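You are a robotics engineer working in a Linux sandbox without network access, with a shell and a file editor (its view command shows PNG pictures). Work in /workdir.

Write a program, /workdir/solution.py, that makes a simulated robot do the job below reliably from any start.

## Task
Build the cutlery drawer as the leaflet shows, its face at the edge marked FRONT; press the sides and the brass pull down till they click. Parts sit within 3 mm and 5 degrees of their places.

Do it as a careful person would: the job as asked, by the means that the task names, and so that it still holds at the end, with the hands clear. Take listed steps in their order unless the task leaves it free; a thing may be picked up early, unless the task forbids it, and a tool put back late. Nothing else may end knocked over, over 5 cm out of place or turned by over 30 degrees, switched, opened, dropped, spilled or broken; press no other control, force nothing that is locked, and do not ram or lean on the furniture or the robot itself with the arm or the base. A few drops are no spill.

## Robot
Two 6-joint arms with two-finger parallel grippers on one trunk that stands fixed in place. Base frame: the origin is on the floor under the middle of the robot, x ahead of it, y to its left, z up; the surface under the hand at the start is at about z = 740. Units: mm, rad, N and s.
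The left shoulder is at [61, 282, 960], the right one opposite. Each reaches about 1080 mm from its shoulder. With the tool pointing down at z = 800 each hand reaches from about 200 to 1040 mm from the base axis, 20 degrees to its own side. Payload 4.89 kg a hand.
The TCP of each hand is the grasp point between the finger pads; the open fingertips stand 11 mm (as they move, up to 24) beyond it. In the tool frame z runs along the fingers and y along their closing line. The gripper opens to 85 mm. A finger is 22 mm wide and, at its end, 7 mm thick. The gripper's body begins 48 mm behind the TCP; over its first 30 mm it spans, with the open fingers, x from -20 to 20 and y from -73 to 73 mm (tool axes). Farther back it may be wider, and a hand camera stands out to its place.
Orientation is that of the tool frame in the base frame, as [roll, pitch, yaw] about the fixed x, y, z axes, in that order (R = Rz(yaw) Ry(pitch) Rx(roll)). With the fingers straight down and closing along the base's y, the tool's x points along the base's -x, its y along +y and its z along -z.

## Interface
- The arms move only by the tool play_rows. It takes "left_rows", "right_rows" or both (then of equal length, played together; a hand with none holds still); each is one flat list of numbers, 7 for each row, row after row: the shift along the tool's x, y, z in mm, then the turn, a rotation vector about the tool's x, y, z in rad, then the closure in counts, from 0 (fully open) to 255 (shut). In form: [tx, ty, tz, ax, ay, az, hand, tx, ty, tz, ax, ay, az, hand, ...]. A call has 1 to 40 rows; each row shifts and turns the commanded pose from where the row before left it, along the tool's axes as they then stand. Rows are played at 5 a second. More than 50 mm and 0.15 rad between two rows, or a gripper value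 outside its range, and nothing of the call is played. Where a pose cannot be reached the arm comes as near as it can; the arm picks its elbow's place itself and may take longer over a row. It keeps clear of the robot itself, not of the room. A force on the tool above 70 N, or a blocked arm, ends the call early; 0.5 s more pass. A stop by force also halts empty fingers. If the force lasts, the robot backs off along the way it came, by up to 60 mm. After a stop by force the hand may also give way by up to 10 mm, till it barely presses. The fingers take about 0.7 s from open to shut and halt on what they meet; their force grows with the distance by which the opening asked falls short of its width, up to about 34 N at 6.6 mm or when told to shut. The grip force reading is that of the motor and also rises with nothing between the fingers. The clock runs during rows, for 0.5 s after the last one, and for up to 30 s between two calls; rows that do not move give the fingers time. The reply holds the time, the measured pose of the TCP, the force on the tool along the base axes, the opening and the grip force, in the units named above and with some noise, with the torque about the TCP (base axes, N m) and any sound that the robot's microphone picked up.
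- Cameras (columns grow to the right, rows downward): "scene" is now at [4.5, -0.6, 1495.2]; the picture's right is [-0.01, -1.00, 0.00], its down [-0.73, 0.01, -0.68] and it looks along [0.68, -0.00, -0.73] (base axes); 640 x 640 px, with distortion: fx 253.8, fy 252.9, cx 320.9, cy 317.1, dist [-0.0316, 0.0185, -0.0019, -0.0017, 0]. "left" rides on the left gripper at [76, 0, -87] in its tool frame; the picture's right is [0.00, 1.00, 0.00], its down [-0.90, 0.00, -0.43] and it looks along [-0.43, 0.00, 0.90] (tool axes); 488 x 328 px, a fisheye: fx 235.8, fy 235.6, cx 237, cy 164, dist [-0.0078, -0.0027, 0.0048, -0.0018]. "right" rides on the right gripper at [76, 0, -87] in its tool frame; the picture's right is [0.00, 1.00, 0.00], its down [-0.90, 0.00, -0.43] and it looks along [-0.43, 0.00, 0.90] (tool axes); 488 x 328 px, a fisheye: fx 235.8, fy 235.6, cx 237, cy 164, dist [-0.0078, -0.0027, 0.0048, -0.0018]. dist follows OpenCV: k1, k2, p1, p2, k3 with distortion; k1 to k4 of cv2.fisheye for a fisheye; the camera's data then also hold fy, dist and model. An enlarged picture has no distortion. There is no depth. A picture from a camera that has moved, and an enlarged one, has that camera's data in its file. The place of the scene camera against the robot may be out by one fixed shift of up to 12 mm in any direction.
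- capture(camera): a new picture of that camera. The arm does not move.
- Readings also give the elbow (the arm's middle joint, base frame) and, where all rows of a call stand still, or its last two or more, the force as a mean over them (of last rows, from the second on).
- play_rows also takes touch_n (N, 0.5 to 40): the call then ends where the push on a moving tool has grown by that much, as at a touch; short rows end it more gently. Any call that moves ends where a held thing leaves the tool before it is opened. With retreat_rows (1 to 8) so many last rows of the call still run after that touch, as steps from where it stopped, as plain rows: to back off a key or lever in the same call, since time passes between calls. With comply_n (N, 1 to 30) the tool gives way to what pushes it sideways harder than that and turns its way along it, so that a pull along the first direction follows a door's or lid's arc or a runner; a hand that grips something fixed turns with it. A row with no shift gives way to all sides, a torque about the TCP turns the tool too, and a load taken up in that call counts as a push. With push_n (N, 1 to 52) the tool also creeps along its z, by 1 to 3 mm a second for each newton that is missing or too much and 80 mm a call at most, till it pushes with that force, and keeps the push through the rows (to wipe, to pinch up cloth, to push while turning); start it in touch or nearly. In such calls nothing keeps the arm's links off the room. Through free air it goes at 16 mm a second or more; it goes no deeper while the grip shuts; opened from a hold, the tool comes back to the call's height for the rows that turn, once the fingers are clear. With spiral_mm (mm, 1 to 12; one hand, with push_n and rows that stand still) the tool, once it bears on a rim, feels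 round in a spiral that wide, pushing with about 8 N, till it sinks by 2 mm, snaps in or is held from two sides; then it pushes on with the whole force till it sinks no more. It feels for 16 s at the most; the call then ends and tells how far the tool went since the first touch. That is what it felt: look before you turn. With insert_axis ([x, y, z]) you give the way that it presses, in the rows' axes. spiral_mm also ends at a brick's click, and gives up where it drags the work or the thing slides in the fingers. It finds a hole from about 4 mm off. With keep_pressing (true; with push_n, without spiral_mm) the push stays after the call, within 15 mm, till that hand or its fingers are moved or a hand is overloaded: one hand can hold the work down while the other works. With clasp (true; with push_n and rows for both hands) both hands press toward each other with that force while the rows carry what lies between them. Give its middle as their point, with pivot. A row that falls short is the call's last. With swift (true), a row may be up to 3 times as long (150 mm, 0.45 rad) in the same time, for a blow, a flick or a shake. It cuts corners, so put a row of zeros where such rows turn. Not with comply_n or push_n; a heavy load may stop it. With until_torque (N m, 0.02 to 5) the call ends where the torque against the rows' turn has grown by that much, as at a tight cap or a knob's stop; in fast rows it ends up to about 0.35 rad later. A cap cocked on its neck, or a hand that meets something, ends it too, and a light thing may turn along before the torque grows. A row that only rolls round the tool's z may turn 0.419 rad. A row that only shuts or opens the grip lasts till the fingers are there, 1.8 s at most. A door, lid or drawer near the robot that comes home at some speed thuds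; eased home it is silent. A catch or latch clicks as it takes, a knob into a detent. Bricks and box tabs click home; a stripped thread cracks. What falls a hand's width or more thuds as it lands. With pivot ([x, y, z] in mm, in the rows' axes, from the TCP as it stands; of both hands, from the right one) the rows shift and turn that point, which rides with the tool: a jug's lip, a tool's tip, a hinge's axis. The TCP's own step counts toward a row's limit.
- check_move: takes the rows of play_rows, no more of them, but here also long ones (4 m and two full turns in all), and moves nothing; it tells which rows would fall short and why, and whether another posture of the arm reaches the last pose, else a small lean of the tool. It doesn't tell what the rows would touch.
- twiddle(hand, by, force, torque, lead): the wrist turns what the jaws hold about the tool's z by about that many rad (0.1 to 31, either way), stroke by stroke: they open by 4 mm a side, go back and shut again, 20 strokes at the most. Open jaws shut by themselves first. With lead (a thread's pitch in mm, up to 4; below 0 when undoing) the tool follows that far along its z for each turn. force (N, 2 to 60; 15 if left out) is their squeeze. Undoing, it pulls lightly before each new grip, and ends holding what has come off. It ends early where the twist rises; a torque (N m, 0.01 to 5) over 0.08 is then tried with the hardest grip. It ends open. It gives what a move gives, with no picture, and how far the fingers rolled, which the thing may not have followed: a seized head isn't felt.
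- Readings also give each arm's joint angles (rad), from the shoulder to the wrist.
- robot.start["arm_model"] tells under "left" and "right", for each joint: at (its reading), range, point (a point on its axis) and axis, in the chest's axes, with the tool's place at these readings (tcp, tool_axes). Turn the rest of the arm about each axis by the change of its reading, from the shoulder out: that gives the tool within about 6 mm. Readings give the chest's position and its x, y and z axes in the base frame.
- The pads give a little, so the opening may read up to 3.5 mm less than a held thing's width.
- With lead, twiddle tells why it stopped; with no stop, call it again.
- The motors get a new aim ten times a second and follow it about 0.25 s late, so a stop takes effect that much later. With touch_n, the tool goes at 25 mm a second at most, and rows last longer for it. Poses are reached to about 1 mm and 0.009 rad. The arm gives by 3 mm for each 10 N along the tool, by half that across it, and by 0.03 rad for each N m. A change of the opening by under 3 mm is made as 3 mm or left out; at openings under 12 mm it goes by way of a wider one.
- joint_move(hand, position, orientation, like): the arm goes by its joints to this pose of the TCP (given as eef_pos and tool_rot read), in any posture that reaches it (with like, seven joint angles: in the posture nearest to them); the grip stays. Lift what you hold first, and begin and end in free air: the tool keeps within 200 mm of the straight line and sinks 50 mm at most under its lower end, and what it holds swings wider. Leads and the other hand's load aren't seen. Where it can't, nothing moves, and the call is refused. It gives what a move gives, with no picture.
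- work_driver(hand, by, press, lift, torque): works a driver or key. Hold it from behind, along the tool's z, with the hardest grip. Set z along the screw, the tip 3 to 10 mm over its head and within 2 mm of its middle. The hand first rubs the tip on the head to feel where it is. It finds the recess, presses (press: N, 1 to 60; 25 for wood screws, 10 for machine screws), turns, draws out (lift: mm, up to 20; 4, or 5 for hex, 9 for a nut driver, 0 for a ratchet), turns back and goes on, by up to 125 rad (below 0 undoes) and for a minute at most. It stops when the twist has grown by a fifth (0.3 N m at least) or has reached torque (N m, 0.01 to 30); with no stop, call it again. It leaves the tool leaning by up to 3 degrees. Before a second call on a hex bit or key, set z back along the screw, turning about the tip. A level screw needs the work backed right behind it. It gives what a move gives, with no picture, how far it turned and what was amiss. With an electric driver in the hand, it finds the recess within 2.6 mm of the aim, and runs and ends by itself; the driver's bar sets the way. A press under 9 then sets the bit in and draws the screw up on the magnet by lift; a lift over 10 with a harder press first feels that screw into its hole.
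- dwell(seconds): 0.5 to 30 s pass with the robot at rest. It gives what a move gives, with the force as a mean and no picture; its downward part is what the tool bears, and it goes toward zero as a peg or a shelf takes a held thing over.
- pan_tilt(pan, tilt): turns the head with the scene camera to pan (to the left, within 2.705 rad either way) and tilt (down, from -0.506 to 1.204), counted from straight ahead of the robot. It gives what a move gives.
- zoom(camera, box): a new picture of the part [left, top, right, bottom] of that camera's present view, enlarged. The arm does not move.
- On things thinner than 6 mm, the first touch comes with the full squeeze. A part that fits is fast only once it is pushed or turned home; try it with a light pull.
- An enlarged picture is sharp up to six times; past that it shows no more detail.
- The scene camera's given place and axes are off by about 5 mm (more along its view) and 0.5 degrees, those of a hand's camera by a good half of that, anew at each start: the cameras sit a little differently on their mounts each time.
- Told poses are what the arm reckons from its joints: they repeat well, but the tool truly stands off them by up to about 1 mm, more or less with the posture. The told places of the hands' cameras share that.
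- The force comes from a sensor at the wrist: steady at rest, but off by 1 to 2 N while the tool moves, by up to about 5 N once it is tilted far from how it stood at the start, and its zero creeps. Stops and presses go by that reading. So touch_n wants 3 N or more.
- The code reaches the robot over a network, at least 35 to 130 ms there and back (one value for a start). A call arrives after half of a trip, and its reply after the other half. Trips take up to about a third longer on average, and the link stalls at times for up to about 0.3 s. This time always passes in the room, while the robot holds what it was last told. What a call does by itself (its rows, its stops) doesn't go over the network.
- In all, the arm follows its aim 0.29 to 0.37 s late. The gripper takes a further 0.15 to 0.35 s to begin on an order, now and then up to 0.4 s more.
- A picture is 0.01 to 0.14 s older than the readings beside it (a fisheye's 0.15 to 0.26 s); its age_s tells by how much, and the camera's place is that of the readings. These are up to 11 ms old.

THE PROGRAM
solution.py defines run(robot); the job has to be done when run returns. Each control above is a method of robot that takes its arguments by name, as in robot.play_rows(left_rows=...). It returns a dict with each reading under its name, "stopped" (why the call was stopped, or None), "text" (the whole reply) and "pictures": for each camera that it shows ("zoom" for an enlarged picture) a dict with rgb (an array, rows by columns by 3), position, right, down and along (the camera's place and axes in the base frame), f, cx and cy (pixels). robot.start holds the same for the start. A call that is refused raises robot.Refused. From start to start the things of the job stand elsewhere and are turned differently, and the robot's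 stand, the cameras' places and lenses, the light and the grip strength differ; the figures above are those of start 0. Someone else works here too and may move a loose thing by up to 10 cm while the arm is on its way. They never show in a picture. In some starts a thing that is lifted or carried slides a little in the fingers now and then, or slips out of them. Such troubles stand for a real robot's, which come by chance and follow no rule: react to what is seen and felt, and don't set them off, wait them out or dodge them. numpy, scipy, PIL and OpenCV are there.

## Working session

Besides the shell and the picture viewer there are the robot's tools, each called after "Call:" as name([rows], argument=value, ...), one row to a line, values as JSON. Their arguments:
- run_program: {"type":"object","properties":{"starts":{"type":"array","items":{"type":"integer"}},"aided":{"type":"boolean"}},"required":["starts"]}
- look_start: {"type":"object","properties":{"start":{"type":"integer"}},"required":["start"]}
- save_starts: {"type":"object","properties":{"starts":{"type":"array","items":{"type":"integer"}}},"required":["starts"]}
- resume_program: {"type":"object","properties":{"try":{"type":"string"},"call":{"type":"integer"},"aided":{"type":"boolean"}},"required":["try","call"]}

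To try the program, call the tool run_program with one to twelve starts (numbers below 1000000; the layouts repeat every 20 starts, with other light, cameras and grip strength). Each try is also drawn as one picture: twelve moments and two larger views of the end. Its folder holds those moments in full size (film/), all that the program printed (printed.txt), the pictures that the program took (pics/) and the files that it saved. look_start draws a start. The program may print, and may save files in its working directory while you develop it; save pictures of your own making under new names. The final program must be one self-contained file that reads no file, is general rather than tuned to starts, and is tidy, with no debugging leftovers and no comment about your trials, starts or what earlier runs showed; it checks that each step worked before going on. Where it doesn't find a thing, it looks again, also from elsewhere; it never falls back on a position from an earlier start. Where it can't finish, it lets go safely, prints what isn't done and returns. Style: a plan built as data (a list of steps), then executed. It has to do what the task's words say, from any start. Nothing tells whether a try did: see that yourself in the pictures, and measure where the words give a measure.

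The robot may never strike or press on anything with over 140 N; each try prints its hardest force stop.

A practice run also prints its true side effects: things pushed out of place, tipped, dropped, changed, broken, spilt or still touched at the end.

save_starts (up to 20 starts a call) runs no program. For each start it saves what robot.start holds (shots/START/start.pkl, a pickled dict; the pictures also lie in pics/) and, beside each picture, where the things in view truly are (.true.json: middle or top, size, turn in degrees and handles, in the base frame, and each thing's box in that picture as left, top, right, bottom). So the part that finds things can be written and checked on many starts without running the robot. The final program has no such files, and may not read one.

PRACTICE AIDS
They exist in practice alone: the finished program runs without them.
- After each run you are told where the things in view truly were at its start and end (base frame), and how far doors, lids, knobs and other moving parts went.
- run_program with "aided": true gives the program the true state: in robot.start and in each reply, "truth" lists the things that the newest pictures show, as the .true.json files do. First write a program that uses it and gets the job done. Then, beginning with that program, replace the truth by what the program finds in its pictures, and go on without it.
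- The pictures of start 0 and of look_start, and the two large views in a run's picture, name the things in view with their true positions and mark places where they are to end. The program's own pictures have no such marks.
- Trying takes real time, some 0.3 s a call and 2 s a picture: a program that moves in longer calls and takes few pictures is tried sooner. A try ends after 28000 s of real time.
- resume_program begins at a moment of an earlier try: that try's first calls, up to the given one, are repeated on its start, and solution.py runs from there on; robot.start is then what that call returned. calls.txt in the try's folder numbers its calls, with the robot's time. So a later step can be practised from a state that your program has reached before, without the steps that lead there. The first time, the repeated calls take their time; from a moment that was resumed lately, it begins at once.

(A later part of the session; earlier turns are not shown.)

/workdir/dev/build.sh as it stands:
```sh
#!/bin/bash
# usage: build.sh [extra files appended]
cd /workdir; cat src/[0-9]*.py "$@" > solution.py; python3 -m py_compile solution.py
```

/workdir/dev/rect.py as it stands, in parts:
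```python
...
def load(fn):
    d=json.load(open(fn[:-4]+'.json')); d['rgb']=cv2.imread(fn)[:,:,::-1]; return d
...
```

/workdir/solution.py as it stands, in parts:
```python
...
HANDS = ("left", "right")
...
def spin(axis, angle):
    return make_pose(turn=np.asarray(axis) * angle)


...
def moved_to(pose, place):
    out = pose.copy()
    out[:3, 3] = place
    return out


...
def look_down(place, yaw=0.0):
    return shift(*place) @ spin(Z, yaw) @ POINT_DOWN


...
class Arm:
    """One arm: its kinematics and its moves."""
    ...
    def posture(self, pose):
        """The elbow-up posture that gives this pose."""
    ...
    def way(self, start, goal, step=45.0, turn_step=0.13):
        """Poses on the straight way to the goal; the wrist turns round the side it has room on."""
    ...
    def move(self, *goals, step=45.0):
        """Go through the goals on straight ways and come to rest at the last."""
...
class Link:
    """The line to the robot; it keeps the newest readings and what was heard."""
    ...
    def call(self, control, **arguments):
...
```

View /workdir/start0/pics/000_scene.png

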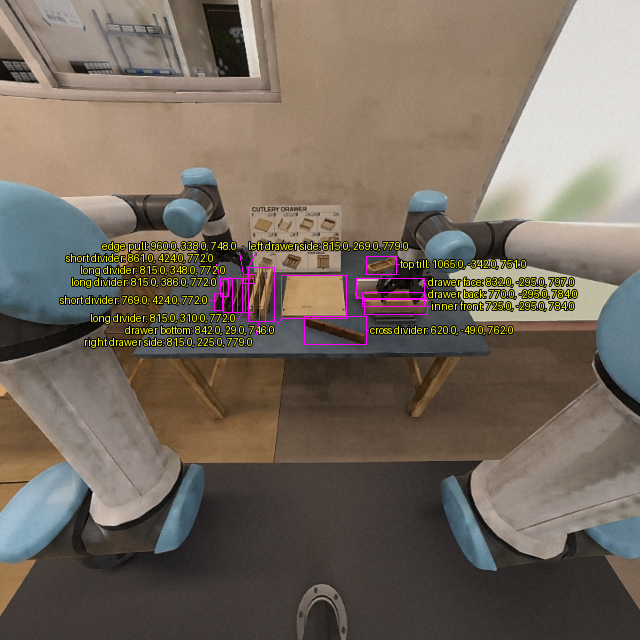

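```bash
cd /workdir; ls shots/0 shots/0/pics; python3 -c "
import json
d=json.load(open('shots/0/pics/000_scene.true.json'))
for t in (d if isinstance(d,list) else d.values()): print(t)
"; ls runs/009_start0 runs/009_start0/pics | head -60
```

```text
shots/0:
pics
start.pkl

shots/0/pics:
000_left.json
000_left.png
000_left.true.json
000_right.json
000_right.png
000_right.true.json
000_scene.json
000_scene.png
000_scene.true.json
0.0
[{'name': 'drawer bottom', 'centre': [842.0, 29.0, 746.0], 'size': [260.0, 270.0, 12.0], 'yaw': -90.0, 'tilt': 0, 'foot_top_z': [740.0, 752.0], 'box': [281, 275, 346, 318]}, {'name': 'inner front', 'centre': [725.0, -295.0, 784.0], 'size': [241.0, 12.0, 68.0], 'yaw': -90.0, 'tilt': 0, 'foot_top_z': [750.0, 818.0], 'box': [364, 299, 427, 314]}, {'name': 'drawer back', 'centre': [770.0, -295.0, 784.0], 'size': [241.0, 12.0, 68.0], 'yaw': -90.0, 'tilt': 0, 'foot_top_z': [750.0, 818.0], 'box': [362, 292, 424, 306]}, {'name': 'cross divider', 'centre': [620.0, -49.0, 762.0], 'size': [241.0, 12.0, 45.0], 'yaw': 67.0, 'tilt': 0, 'foot_top_z': [740.0, 785.0], 'box': [304, 316, 366, 344]}, {'name': 'long divider', 'centre': [815.0, 310.0, 772.0], 'size': [176.0, 8.0, 45.0], 'yaw': 0.0, 'tilt': 0, 'foot_top_z': [750.0, 795.0], 'box': [242, 278, 253, 312]}, {'name': 'long divider', 'centre': [815.0, 348.0, 772.0], 'size': [176.0, 8.0, 45.0], 'yaw': 0.0, 'tilt': 0, 'foot_top_z': [750.0, 795.0], 'box': [232, 278, 245, 312]}, {'name': 'long divider', 'centre': [815.0, 386.0, 772.0], 'size': [176.0, 8.0, 45.0], 'yaw': 0.0, 'tilt': 0, 'foot_top_z': [750.0, 795.0], 'box': [223, 278, 237, 312]}, {'name': 'short divider', 'centre': [769.0, 424.0, 772.0], 'size': [60.0, 8.0, 45.0], 'yaw': 0.0, 'tilt': 0, 'foot_top_z': [750.0, 795.0], 'box': [214, 293, 222, 310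]}, {'name': 'short divider', 'centre': [861.0, 424.0, 772.0], 'size': [60.0, 8.0, 45.0], 'yaw': 0.0, 'tilt': 0, 'foot_top_z': [750.0, 795.0], 'box': [220, 279, 228, 296]}, {'name': 'drawer face', 'centre': [832.0, -295.0, 797.0], 'size': [290.0, 42.0, 95.0], 'yaw': -90.0, 'tilt': 0, 'foot_top_z': [750.0, 845.0], 'box': [356, 278, 424, 298]}, {'name': 'top till', 'centre': [1065.0, -342.0, 751.0], 'size': [228.0, 56.0, 22.0], 'yaw': -63.0, 'tilt': 0, 'foot_top_z': [740.0, 762.0], 'box': [366, 256, 396, 274]}, {'name': 'left drawer side', 'centre': [815.0, 269.0, 779.0], 'size': [14.0, 270.0, 77.0], 'yaw': -90.0, 'tilt': 0, 'foot_top_z': [741.0, 818.0], 'box': [248, 267, 265, 321]}, {'name': 'right drawer side', 'centre': [815.0, 225.0, 779.0], 'size': [14.0, 270.0, 77.0], 'yaw': -90.0, 'tilt': 0, 'foot_top_z': [741.0, 818.0], 'box': [259, 267, 274, 321]}, {'name': 'edge pull', 'centre': [960.0, 338.0, 748.0], 'size': [50.0, 42.0, 16.0], 'yaw': 96.0, 'tilt': 0, 'foot_top_z': [740.0, 756.0], 'box': [243, 274, 255, 283]}]
runs/009_start0:
calls.txt
film
film.png
pics
printed.txt
solution.py

runs/009_start0/pics:
000_left.json
000_left.png
000_right.json
000_right.png
000_scene.json
000_scene.png
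008_left.json
008_left.png
010_left.json
010_left.png
013_left.json
013_left.png
015_left.json
015_left.png
017_left.json
017_left.png
020_left.json
020_left.png
022_left.json
022_left.png
024_left.json
024_left.png
041_right.json
041_right.png
043_right.json
043_right.png
045_right.json
045_right.png
048_right.json
048_right.png
050_right.json
050_right.png
052_right.json
052_right.png
055_right.json
055_right.png
057_right.json
057_right.png
073_left.json
073_left.png
076_left.json
076_left.png
078_left.json
078_left.png
080_left.json
080_left.png
083_left.json
083_left.png
085_left.json
085_left.png
087_left.json
```

```bash
cd /workdir; cat > dev/collect.py <<'EOF'
import pickle
def run(robot):
    link = Link(robot)
    arms = {s: Arm(link, s) for s in HANDS}
    truth = robot.start["truth"]
    data = dict(truth=truth, shots=[], start={k: v for k, v in robot.start.items() if k != "pictures"})
    def keep(reply, cam, tag):
        p = list(reply["pictures"].values())[0]
        data["shots"].append(dict(tag=tag, cam=cam, pic=p, tools={s: arms[s].pose for s in HANDS}, truth=reply.get("truth")))
    def T(name):
        return [np.array(t["centre"]) for t in truth if t["name"] == name]
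    def both(goals):
        ways = {s: arms[s].way(arms[s].aim, g) for s, g in goals.items()}
        n = max(len(w) for w in ways.values()) + 1
        args = {}
        for s, w in ways.items():
            rows, aims = arms[s].rows(w + [w[-1]] * (n - len(w)))
            args[s + "_rows"] = sum(rows, []); arms[s].aim = aims[-1]
        r = link.call("play_rows", **args)
        if r["stopped"]: print(r["stopped"])
    park = {s: look_down((420, arms[s].sign * 680, 1030)) for s in HANDS}
    both(park)
    r = link.call("capture", camera="scene"); keep(r, "scene", "scene")
    p = r["pictures"]["scene"]
    for y in (-400, 0, 400):
        q = np.array([830, y, 760]) - p["position"]
        u = p["cx"] + p["f"] * (q @ p["right"]) / (q @ p["along"]); v = p["cy"] + p["f"] * (q @ p["down"]) / (q @ p["along"])
        h = 0.25 * p["f"]
        keep(link.call("zoom", camera="scene", box=[int(u - h), int(v - h), int(u + h), int(v + h)]), "scene", f"tile{y}")
    def view(side, target, dist, yaw, tilt, tag, zoom=0):
        arm = arms[side]
        for extra in np.arange(0, 0.7, 0.05):
            az = np.arctan2(*(target - arm.base)[1::-1])
            pose = spin([-np.sin(az), np.cos(az), 0], -(tilt + extra)) @ look_down((0, 0, 0), yaw)
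            pose[:3, 3] = target - pose[:3, :3] @ (np.array([76, 0, -87]) + dist * np.array([-0.431, 0, 0.902]))
            pose[2, 3] = max(pose[2, 3], 885)
            if arm.posture(pose).feasible and arm.posture(pose).spare > 10: break
        else:
            return
        high = moved_to(arm.aim, [*arm.aim[:2, 3], max(arm.aim[2, 3], 930)])
        try:
            arm.move(*([high] if arm.posture(high).feasible else []), pose)
        except Setback as e:
            print(tag, e); return
        keep(link.call("capture", camera=side), side, tag)
        if zoom:
            keep(link.call("zoom", camera=side, box=[237 - zoom, 164 - zoom, 237 + zoom, 164 + zoom]), side, tag + "_z")
    B = T("drawer bottom")[0]
    loose = {n: T(n)[0] for n in ("edge pull", "top till", "cross divider", "drawer face") if T(n)}
    for side in HANDS:
        mine = [(n, c) for n, c in loose.items() if (c[1] > -40) == (side == "left")]
        if side == "left":
            view(side, T("left drawer side")[0], 260, 0, 0.1, "sides")
            view(side, T("long divider")[1], 230, 0, 0.0, "dividers", 110)
        else:
            view(side, T("drawer back")[0], 260, 0, 0.1, "boards")
            view(side, T("drawer back")[0], 240, 1.4, 0.0, "boards2", 140)
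        for n, c in mine:
            view(side, c, 250, 0, 0.0, n, 45 if n == "edge pull" else 0)
        view(side, B, 330, 0, 0.0, "bottom0")
        view(side, B, 300, -arms[side].sign * 1.2, 0.0, "bottom1")
        view(side, B, 300, arms[side].sign * 0.6, 0.0, "bottom2")
        arms[side].move(look_down((550, arms[side].sign * 450, 1000)))
    pickle.dump(data, open("data.pkl", "wb"))
EOF
dev/build.sh dev/collect.py; grep -n "truth" runs/009_start0/solution.py | head -5
```

```text
55:    def T(r,name): return [t for t in r['truth'] if t['name']==name][0]
70:            ts=[t for t in cap['truth'] if t['name']==name]
```

Call:
run_program(starts=[20,21,22,23,24,25,26,27,28,29], aided=true)

```text
start 20: the program ran to its end; ended at 54 s after 38 calls; force stops 0; side effects: none; picture: runs/010_start20/film.png
truly, at the start (base frame, mm): drawer bottom middle [842.0, 29.0, 746.0], turned -90.0 degrees; inner front middle [725.0, -295.0, 784.0], turned -90.0 degrees; drawer back middle [770.0, -295.0, 784.0], turned -90.0 degrees; cross divider middle [620.0, -49.0, 762.0], turned 67.0 degrees; long divider middle [815.0, 310.0, 772.0], turned 0.0 degrees; long divider middle [815.0, 348.0, 772.0], turned 0.0 degrees; long divider middle [815.0, 386.0, 772.0], turned 0.0 degrees; short divider middle [769.0, 424.0, 772.0], turned 0.0 degrees; short divider middle [861.0, 424.0, 772.0], turned 0.0 degrees; drawer face middle [832.0, -295.0, 797.0], turned -90.0 degrees; top till middle [1065.0, -342.0, 751.0], turned -63.0 degrees; left drawer side middle [815.0, 269.0, 779.0], turned -90.0 degrees; right drawer side middle [815.0, 225.0, 779.0], turned -90.0 degrees; edge pull middle [960.0, 338.0, 748.0], turned 96.0 degrees
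truly, at the end (base frame, mm): drawer bottom middle [842.0, 29.0, 746.0], turned -90.0 degrees; inner front middle [725.0, -295.0, 784.0], turned -90.0 degrees; drawer back middle [770.0, -295.0, 784.0], turned -90.0 degrees; cross divider middle [620.0, -49.0, 762.0], turned 67.0 degrees; long divider middle [815.0, 310.0, 772.0], turned 0.0 degrees; long divider middle [815.0, 348.0, 772.0], turned 0.0 degrees; long divider middle [815.0, 386.0, 772.0], turned 0.0 degrees; short divider middle [769.0, 424.0, 772.0], turned 0.0 degrees; short divider middle [861.0, 424.0, 772.0], turned 0.0 degrees; drawer face middle [832.0, -295.0, 797.0], turned -90.0 degrees; top till middle [1065.0, -342.0, 751.0], turned -63.0 degrees; left drawer side middle [815.0, 269.0, 779.0], turned -90.0 degrees; right drawer side middle [815.0, 225.0, 779.0], turned -90.0 degrees; edge pull middle [960.0, 338.0, 748.0], turned 96.0 degrees

start 21: the program ran to its end; ended at 55 s after 38 calls; force stops 0; side effects: none; picture: runs/010_start21/film.png
truly, at the start (base frame, mm): drawer bottom middle [852.0, 54.0, 746.0], turned 90.0 degrees; inner front middle [775.0, -245.0, 784.0], turned -90.0 degrees; drawer back middle [820.0, -245.0, 784.0], turned -90.0 degrees; cross divider middle [660.0, -167.0, 762.0], turned -74.0 degrees; long divider middle [865.0, 360.0, 772.0], turned 0.0 degrees; long divider middle [865.0, 398.0, 772.0], turned 0.0 degrees; long divider middle [865.0, 436.0, 772.0], turned 0.0 degrees; short divider middle [819.0, 474.0, 772.0], turned 0.0 degrees; short divider middle [911.0, 474.0, 772.0], turned 0.0 degrees; drawer face middle [882.0, -245.0, 797.0], turned -90.0 degrees; top till middle [1107.0, -232.0, 751.0],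 turned 157.0 degrees; left drawer side middle [865.0, 319.0, 779.0], turned -90.0 degrees; right drawer side middle [865.0, 275.0, 779.0], turned -90.0 degrees; edge pull middle [1070.0, 344.0, 748.0], turned -2.0 degrees
truly, at the end (base frame, mm): drawer bottom middle [852.0, 54.0, 746.0], turned 90.0 degrees; inner front middle [775.0, -245.0, 784.0], turned -90.0 degrees; drawer back middle [820.0, -245.0, 784.0], turned -90.0 degrees; cross divider middle [660.0, -167.0, 762.0], turned -74.0 degrees; long divider middle [865.0, 360.0, 772.0], turned 0.0 degrees; long divider middle [865.0, 398.0, 772.0], turned 0.0 degrees; long divider middle [865.0, 436.0, 772.0], turned 0.0 degrees; short divider middle [819.0, 474.0, 772.0], turned 0.0 degrees; short divider middle [911.0, 474.0, 772.0], turned 0.0 degrees; drawer face middle [882.0, -245.0, 797.0], turned -90.0 degrees; top till middle [1107.0, -232.0, 751.0], turned 157.0 degrees; left drawer side middle [865.0, 319.0, 779.0], turned -90.0 degrees; right drawer side middle [865.0, 275.0, 779.0], turned -90.0 degrees; edge pull middle [1070.0, 344.0, 748.0], turned -2.0 degrees

start 22: the program ran to its end; ended at 55 s after 38 calls; force stops 0; side effects: none; picture: runs/010_start22/film.png
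truly, at the start (base frame, mm): drawer bottom middle [630.0, -107.0, 746.0], turned -8.0 degrees; inner front middle [675.0, -445.0, 784.0], turned -90.0 degrees; drawer back middle [720.0, -445.0, 784.0], turned -90.0 degrees; cross divider middle [546.0, -435.0, 762.0], turned 107.0 degrees; long divider middle [765.0, 160.0, 772.0], turned 0.0 degrees; long divider middle [765.0, 198.0, 772.0], turned 0.0 degrees; long divider middle [765.0, 236.0, 772.0], turned 0.0 degrees; short divider middle [719.0, 274.0, 772.0], turned 0.0 degrees; short divider middle [811.0, 274.0, 772.0], turned 0.0 degrees; drawer face middle [782.0, -445.0, 797.0], turned -90.0 degrees; top till middle [1009.0, -401.0, 751.0], turned -19.0 degrees; left drawer side middle [765.0, 119.0, 779.0], turned -90.0 degrees; right drawer side middle [765.0, 75.0, 779.0], turned -90.0 degrees; edge pull middle [863.0, -85.0, 748.0], turned -108.0 degrees
truly, at the end (base frame, mm): drawer bottom middle [630.0, -107.0, 746.0], turned -8.0 degrees; inner front middle [675.0, -445.0, 784.0], turned -90.0 degrees; drawer back middle [720.0, -445.0, 784.0], turned -90.0 degrees; cross divider middle [546.0, -435.0, 762.0], turned 107.0 degrees; long divider middle [765.0, 160.0, 772.0], turned 0.0 degrees; long divider middle [765.0, 198.0, 772.0], turned 0.0 degrees; long divider middle [765.0, 236.0, 772.0], turned 0.0 degrees; short divider middle [719.0, 274.0, 772.0], turned 0.0 degrees; short divider middle [811.0, 274.0, 772.0], turned 0.0 degrees; drawer face middle [782.0, -445.0, 797.0], turned -90.0 degrees; top till middle [1009.0, -401.0, 751.0], turned -19.0 degrees; left drawer side middle [765.0, 119.0, 779.0], turned -90.0 degrees; right drawer side middle [765.0, 75.0, 779.0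], turned -90.0 degrees; edge pull middle [863.0, -85.0, 748.0], turned -108.0 degrees

start 23: the program ran to its end; ended at 59 s after 38 calls; force stops 0; side effects: none; picture: runs/010_start23/film.png
truly, at the start (base frame, mm): drawer bottom middle [888.0, -49.0, 746.0], turned 178.0 degrees; inner front middle [775.0, -395.0, 784.0], turned -90.0 degrees; drawer back middle [820.0, -395.0, 784.0], turned -90.0 degrees; cross divider middle [667.0, -134.0, 762.0], turned -117.0 degrees; long divider middle [865.0, 210.0, 772.0], turned 0.0 degrees; long divider middle [865.0, 248.0, 772.0], turned 0.0 degrees; long divider middle [865.0, 286.0, 772.0], turned 0.0 degrees; short divider middle [819.0, 324.0, 772.0], turned 0.0 degrees; short divider middle [911.0, 324.0, 772.0], turned 0.0 degrees; drawer face middle [882.0, -395.0, 797.0], turned -90.0 degrees; top till middle [1106.0, -342.0, 751.0], turned 36.0 degrees; left drawer side middle [865.0, 169.0, 779.0], turned -90.0 degrees; right drawer side middle [865.0, 125.0, 779.0], turned -90.0 degrees; edge pull middle [861.0, 440.0, 748.0], turned -165.0 degrees
truly, at the end (base frame, mm): drawer bottom middle [888.0, -49.0, 746.0], turned 178.0 degrees; inner front middle [775.0, -395.0, 784.0], turned -90.0 degrees; drawer back middle [820.0, -395.0, 784.0], turned -90.0 degrees; cross divider middle [667.0, -134.0, 762.0], turned -117.0 degrees; long divider middle [865.0, 210.0, 772.0], turned 0.0 degrees; long divider middle [865.0, 248.0, 772.0], turned 0.0 degrees; long divider middle [865.0, 286.0, 772.0], turned 0.0 degrees; short divider middle [819.0, 324.0, 772.0], turned 0.0 degrees; short divider middle [911.0, 324.0, 772.0], turned 0.0 degrees; drawer face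 middle [882.0, -395.0, 797.0], turned -90.0 degrees; top till middle [1106.0, -342.0, 751.0], turned 36.0 degrees; left drawer side middle [865.0, 169.0, 779.0], turned -90.0 degrees; right drawer side middle [865.0, 125.0, 779.0], turned -90.0 degrees; edge pull middle [861.0, 440.0, 748.0], turned -165.0 degrees

start 24: the program ran to its end; ended at 53 s after 38 calls; force stops 0; side effects: none; picture: runs/010_start24/film.png
truly, at the start (base frame, mm): drawer bottom middle [834.0, -102.0, 746.0], turned -92.0 degrees; inner front middle [775.0, -445.0, 784.0], turned -90.0 degrees; drawer back middle [820.0, -445.0, 784.0], turned -90.0 degrees; cross divider middle [864.0, -257.0, 762.0], turned -4.0 degrees; long divider middle [865.0, 160.0, 772.0], turned 0.0 degrees; long divider middle [865.0, 198.0, 772.0], turned 0.0 degrees; long divider middle [865.0, 236.0, 772.0], turned 0.0 degrees; short divider middle [819.0, 274.0, 772.0], turned 0.0 degrees; short divider middle [911.0, 274.0, 772.0], turned 0.0 degrees; drawer face middle [936.0, -435.0, 787.0], turned 93.0 degrees; top till middle [1025.0, -521.0, 751.0], turned -87.0 degrees; left drawer side middle [865.0, 119.0, 779.0], turned -90.0 degrees; right drawer side middle [865.0, 75.0, 779.0], turned -90.0 degrees; edge pull middle [873.0, 358.0, 748.0], turned 84.0 degrees
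truly, at the end (base frame, mm): drawer bottom middle [834.0, -102.0, 746.0], turned -92.0 degrees; inner front middle [775.0, -445.0, 784.0], turned -90.0 degrees; drawer back middle [820.0, -445.0, 784.0], turned -90.0 degrees; cross divider middle [864.0, -257.0, 762.0], turned -4.0 degrees; long divider middle [865.0, 160.0, 772.0], turned 0.0 degrees; long divider middle [865.0, 198.0, 772.0], turned 0.0 degrees; long divider middle [865.0, 236.0, 772.0], turned 0.0 degrees; short divider middle [819.0, 274.0, 772.0], turned 0.0 degrees; short divider middle [911.0, 274.0, 772.0], turned 0.0 degrees; drawer face middle [936.0, -435.0, 787.0], turned 93.0 degrees; top till middle [1025.0, -521.0, 751.0], turned -87.0 degrees; left drawer side middle [865.0, 119.0, 779.0], turned -90.0 degrees; right drawer side middle [865.0, 75.0, 779.0], turned -90.0 degrees; edge pull middle [873.0, 358.0, 748.0], turned 84.0 degrees

start 25: the program ran to its end; ended at 56 s after 38 calls; force stops 0; side effects: none; picture: runs/010_start25/film.png
truly, at the start (base frame, mm): drawer bottom middle [804.0, -21.0, 746.0], turned -87.0 degrees; inner front middle [675.0, -345.0, 784.0], turned -90.0 degrees; drawer back middle [720.0, -345.0, 784.0], turned -90.0 degrees; cross divider middle [535.0, -127.0, 762.0], turned 87.0 degrees; long divider middle [765.0, 260.0, 772.0], turned 0.0 degrees; long divider middle [765.0, 298.0, 772.0], turned 0.0 degrees; long divider middle [765.0, 336.0, 772.0], turned 0.0 degrees; short divider middle [719.0, 374.0, 772.0], turned 0.0 degrees; short divider middle [811.0, 374.0, 772.0], turned 0.0 degrees; drawer face middle [782.0, -345.0, 797.0], turned -90.0 degrees; top till middle [935.0, -387.0, 751.0],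 turned 158.0 degrees; left drawer side middle [765.0, 219.0, 779.0], turned -90.0 degrees; right drawer side middle [765.0, 175.0, 779.0], turned -90.0 degrees; edge pull middle [956.0, 201.0, 748.0], turned 111.0 degrees
truly, at the end (base frame, mm): drawer bottom middle [804.0, -21.0, 746.0], turned -87.0 degrees; inner front middle [675.0, -345.0, 784.0], turned -90.0 degrees; drawer back middle [720.0, -345.0, 784.0], turned -90.0 degrees; cross divider middle [535.0, -127.0, 762.0], turned 87.0 degrees; long divider middle [765.0, 260.0, 772.0], turned 0.0 degrees; long divider middle [765.0, 298.0, 772.0], turned 0.0 degrees; long divider middle [765.0, 336.0, 772.0], turned 0.0 degrees; short divider middle [719.0, 374.0, 772.0], turned 0.0 degrees; short divider middle [811.0, 374.0, 772.0], turned 0.0 degrees; drawer face middle [782.0, -345.0, 797.0], turned -90.0 degrees; top till middle [935.0, -387.0, 751.0], turned 158.0 degrees; left drawer side middle [765.0, 219.0, 779.0], turned -90.0 degrees; right drawer side middle [765.0, 175.0, 779.0], turned -90.0 degrees; edge pull middle [956.0, 201.0, 748.0], turned 111.0 degrees

start 26: the program ran to its end; ended at 55 s after 38 calls; force stops 0; side effects: none; picture: runs/010_start26/film.png
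truly, at the start (base frame, mm): drawer bottom middle [772.0, -73.0, 746.0], turned -83.0 degrees; inner front middle [675.0, -395.0, 784.0], turned -90.0 degrees; drawer back middle [720.0, -395.0, 784.0], turned -90.0 degrees; cross divider middle [616.0, -174.0, 772.0], turned -145.0 degrees; long divider middle [765.0, 210.0, 772.0], turned 0.0 degrees; long divider middle [765.0, 248.0, 772.0], turned 0.0 degrees; long divider middle [765.0, 286.0, 772.0], turned 0.0 degrees; short divider middle [719.0, 324.0, 772.0], turned 0.0 degrees; short divider middle [811.0, 324.0, 772.0], turned 0.0 degrees; drawer face middle [782.0, -395.0, 797.0], turned -90.0 degrees; top till middle [941.0, -440.0, 751.0], turned -94.0 degrees; left drawer side middle [765.0, 169.0, 779.0], turned -90.0 degrees; right drawer side middle [765.0, 125.0, 779.0], turned -90.0 degrees; edge pull middle [1011.0, 216.0, 748.0], turned 98.0 degrees
truly, at the end (base frame, mm): drawer bottom middle [772.0, -73.0, 746.0], turned -83.0 degrees; inner front middle [675.0, -395.0, 784.0], turned -90.0 degrees; drawer back middle [720.0, -395.0, 784.0], turned -90.0 degrees; cross divider middle [616.0, -174.0, 772.0], turned -145.0 degrees; long divider middle [765.0, 210.0, 772.0], turned 0.0 degrees; long divider middle [765.0, 248.0, 772.0], turned 0.0 degrees; long divider middle [765.0, 286.0, 772.0], turned 0.0 degrees; short divider middle [719.0, 324.0, 772.0], turned 0.0 degrees; short divider middle [811.0, 324.0, 772.0], turned 0.0 degrees; drawer face middle [782.0, -395.0, 797.0], turned -90.0 degrees; top till middle [941.0, -440.0, 751.0], turned -94.0 degrees; left drawer side middle [765.0, 169.0, 779.0], turned -90.0 degrees; right drawer side middle [765.0, 125.0, 779.0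], turned -90.0 degrees; edge pull middle [1011.0, 216.0, 748.0], turned 98.0 degrees

start 27: the program ran to its end; ended at 55 s after 38 calls; force stops 0; side effects: none; picture: runs/010_start27/film.png
truly, at the start (base frame, mm): drawer bottom middle [609.0, 91.0, 746.0], turned -90.0 degrees; inner front middle [625.0, -245.0, 784.0], turned -90.0 degrees; drawer back middle [670.0, -245.0, 784.0], turned -90.0 degrees; cross divider middle [599.0, -78.0, 762.0], turned -169.0 degrees; long divider middle [715.0, 360.0, 772.0], turned 0.0 degrees; long divider middle [715.0, 398.0, 772.0], turned 0.0 degrees; long divider middle [715.0, 436.0, 772.0], turned 0.0 degrees; short divider middle [669.0, 474.0, 772.0], turned 0.0 degrees; short divider middle [761.0, 474.0, 772.0], turned 0.0 degrees; drawer face middle [732.0, -245.0, 797.0], turned -90.0 degrees; top till middle [832.0, -288.0, 751.0], turned 90.0 degrees; left drawer side middle [715.0, 319.0, 779.0], turned -90.0 degrees; right drawer side middle [715.0, 275.0, 779.0], turned -90.0 degrees; edge pull middle [838.0, 11.0, 748.0], turned 152.0 degrees
truly, at the end (base frame, mm): drawer bottom middle [609.0, 91.0, 746.0], turned -90.0 degrees; inner front middle [625.0, -245.0, 784.0], turned -90.0 degrees; drawer back middle [670.0, -245.0, 784.0], turned -90.0 degrees; cross divider middle [599.0, -78.0, 762.0], turned -169.0 degrees; long divider middle [715.0, 360.0, 772.0], turned 0.0 degrees; long divider middle [715.0, 398.0, 772.0], turned 0.0 degrees; long divider middle [715.0, 436.0, 772.0], turned 0.0 degrees; short divider middle [669.0, 474.0, 772.0], turned 0.0 degrees; short divider middle [761.0, 474.0, 772.0], turned 0.0 degrees; drawer face middle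 [732.0, -245.0, 797.0], turned -90.0 degrees; top till middle [832.0, -288.0, 751.0], turned 90.0 degrees; left drawer side middle [715.0, 319.0, 779.0], turned -90.0 degrees; right drawer side middle [715.0, 275.0, 779.0], turned -90.0 degrees; edge pull middle [838.0, 11.0, 748.0], turned 152.0 degrees

start 28: the program ran to its end; ended at 58 s after 38 calls; force stops 0; side effects: none; picture: runs/010_start28/film.png
truly, at the start (base frame, mm): drawer bottom middle [694.0, -77.0, 746.0], turned 99.0 degrees; inner front middle [725.0, -395.0, 784.0], turned -90.0 degrees; drawer back middle [770.0, -395.0, 784.0], turned -90.0 degrees; cross divider middle [726.0, -234.0, 762.0], turned -179.0 degrees; long divider middle [815.0, 210.0, 772.0], turned 0.0 degrees; long divider middle [815.0, 248.0, 772.0], turned 0.0 degrees; long divider middle [815.0, 286.0, 772.0], turned 0.0 degrees; short divider middle [769.0, 324.0, 772.0], turned 0.0 degrees; short divider middle [861.0, 324.0, 772.0], turned 0.0 degrees; drawer face middle [898.0, -395.0, 787.0], turned 87.0 degrees; top till middle [1068.0, -407.0, 751.0], turned 96.0 degrees; left drawer side middle [815.0, 169.0, 779.0], turned -90.0 degrees; right drawer side middle [815.0, 125.0, 779.0], turned -90.0 degrees; edge pull middle [920.0, -75.0, 748.0], turned -153.0 degrees
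truly, at the end (base frame, mm): drawer bottom middle [694.0, -77.0, 746.0], turned 99.0 degrees; inner front middle [725.0, -395.0, 784.0], turned -90.0 degrees; drawer back middle [770.0, -395.0, 784.0], turned -90.0 degrees; cross divider middle [726.0, -234.0, 762.0], turned -179.0 degrees; long divider middle [815.0, 210.0, 772.0], turned 0.0 degrees; long divider middle [815.0, 248.0, 772.0], turned 0.0 degrees; long divider middle [815.0, 286.0, 772.0], turned 0.0 degrees; short divider middle [769.0, 324.0, 772.0], turned 0.0 degrees; short divider middle [861.0, 324.0, 772.0], turned 0.0 degrees; drawer face middle [898.0, -395.0, 787.0], turned 87.0 degrees; top till middle [1068.0, -407.0, 751.0], turned 96.0 degrees; left drawer side middle [815.0, 169.0, 779.0], turned -90.0 degrees; right drawer side middle [815.0, 125.0, 779.0], turned -90.0 degrees; edge pull middle [920.0, -75.0, 748.0], turned -153.0 degrees

start 29: the program ran to its end; ended at 53 s after 38 calls; force stops 0; side effects: none; picture: runs/010_start29/film.png
truly, at the start (base frame, mm): drawer bottom middle [689.0, 104.0, 746.0], turned -94.0 degrees; inner front middle [625.0, -245.0, 784.0], turned -90.0 degrees; drawer back middle [670.0, -245.0, 784.0], turned -90.0 degrees; cross divider middle [692.0, 50.0, 774.0], turned 167.0 degrees; long divider middle [715.0, 360.0, 772.0], turned 0.0 degrees; long divider middle [715.0, 398.0, 772.0], turned 0.0 degrees; long divider middle [715.0, 436.0, 772.0], turned 0.0 degrees; short divider middle [669.0, 474.0, 772.0], turned 0.0 degrees; short divider middle [761.0, 474.0, 772.0], turned 0.0 degrees; drawer face middle [732.0, -245.0, 797.0], turned -90.0 degrees; top till middle [891.0, -259.0, 751.0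], turned -109.0 degrees; left drawer side middle [715.0, 319.0, 779.0], turned -90.0 degrees; right drawer side middle [715.0, 275.0, 779.0], turned -90.0 degrees; edge pull middle [1008.0, 349.0, 748.0], turned 148.0 degrees
truly, at the end (base frame, mm): drawer bottom middle [689.0, 104.0, 746.0], turned -94.0 degrees; inner front middle [625.0, -245.0, 784.0], turned -90.0 degrees; drawer back middle [670.0, -245.0, 784.0], turned -90.0 degrees; cross divider middle [692.0, 50.0, 774.0], turned 167.0 degrees; long divider middle [715.0, 360.0, 772.0], turned 0.0 degrees; long divider middle [715.0, 398.0, 772.0], turned 0.0 degrees; long divider middle [715.0, 436.0, 772.0], turned 0.0 degrees; short divider middle [669.0, 474.0, 772.0], turned 0.0 degrees; short divider middle [761.0, 474.0, 772.0], turned 0.0 degrees; drawer face middle [732.0, -245.0, 797.0], turned -90.0 degrees; top till middle [891.0, -259.0, 751.0], turned -109.0 degrees; left drawer side middle [715.0, 319.0, 779.0], turned -90.0 degrees; right drawer side middle [715.0, 275.0, 779.0], turned -90.0 degrees; edge pull middle [1008.0, 349.0, 748.0], turned 148.0 degrees
```

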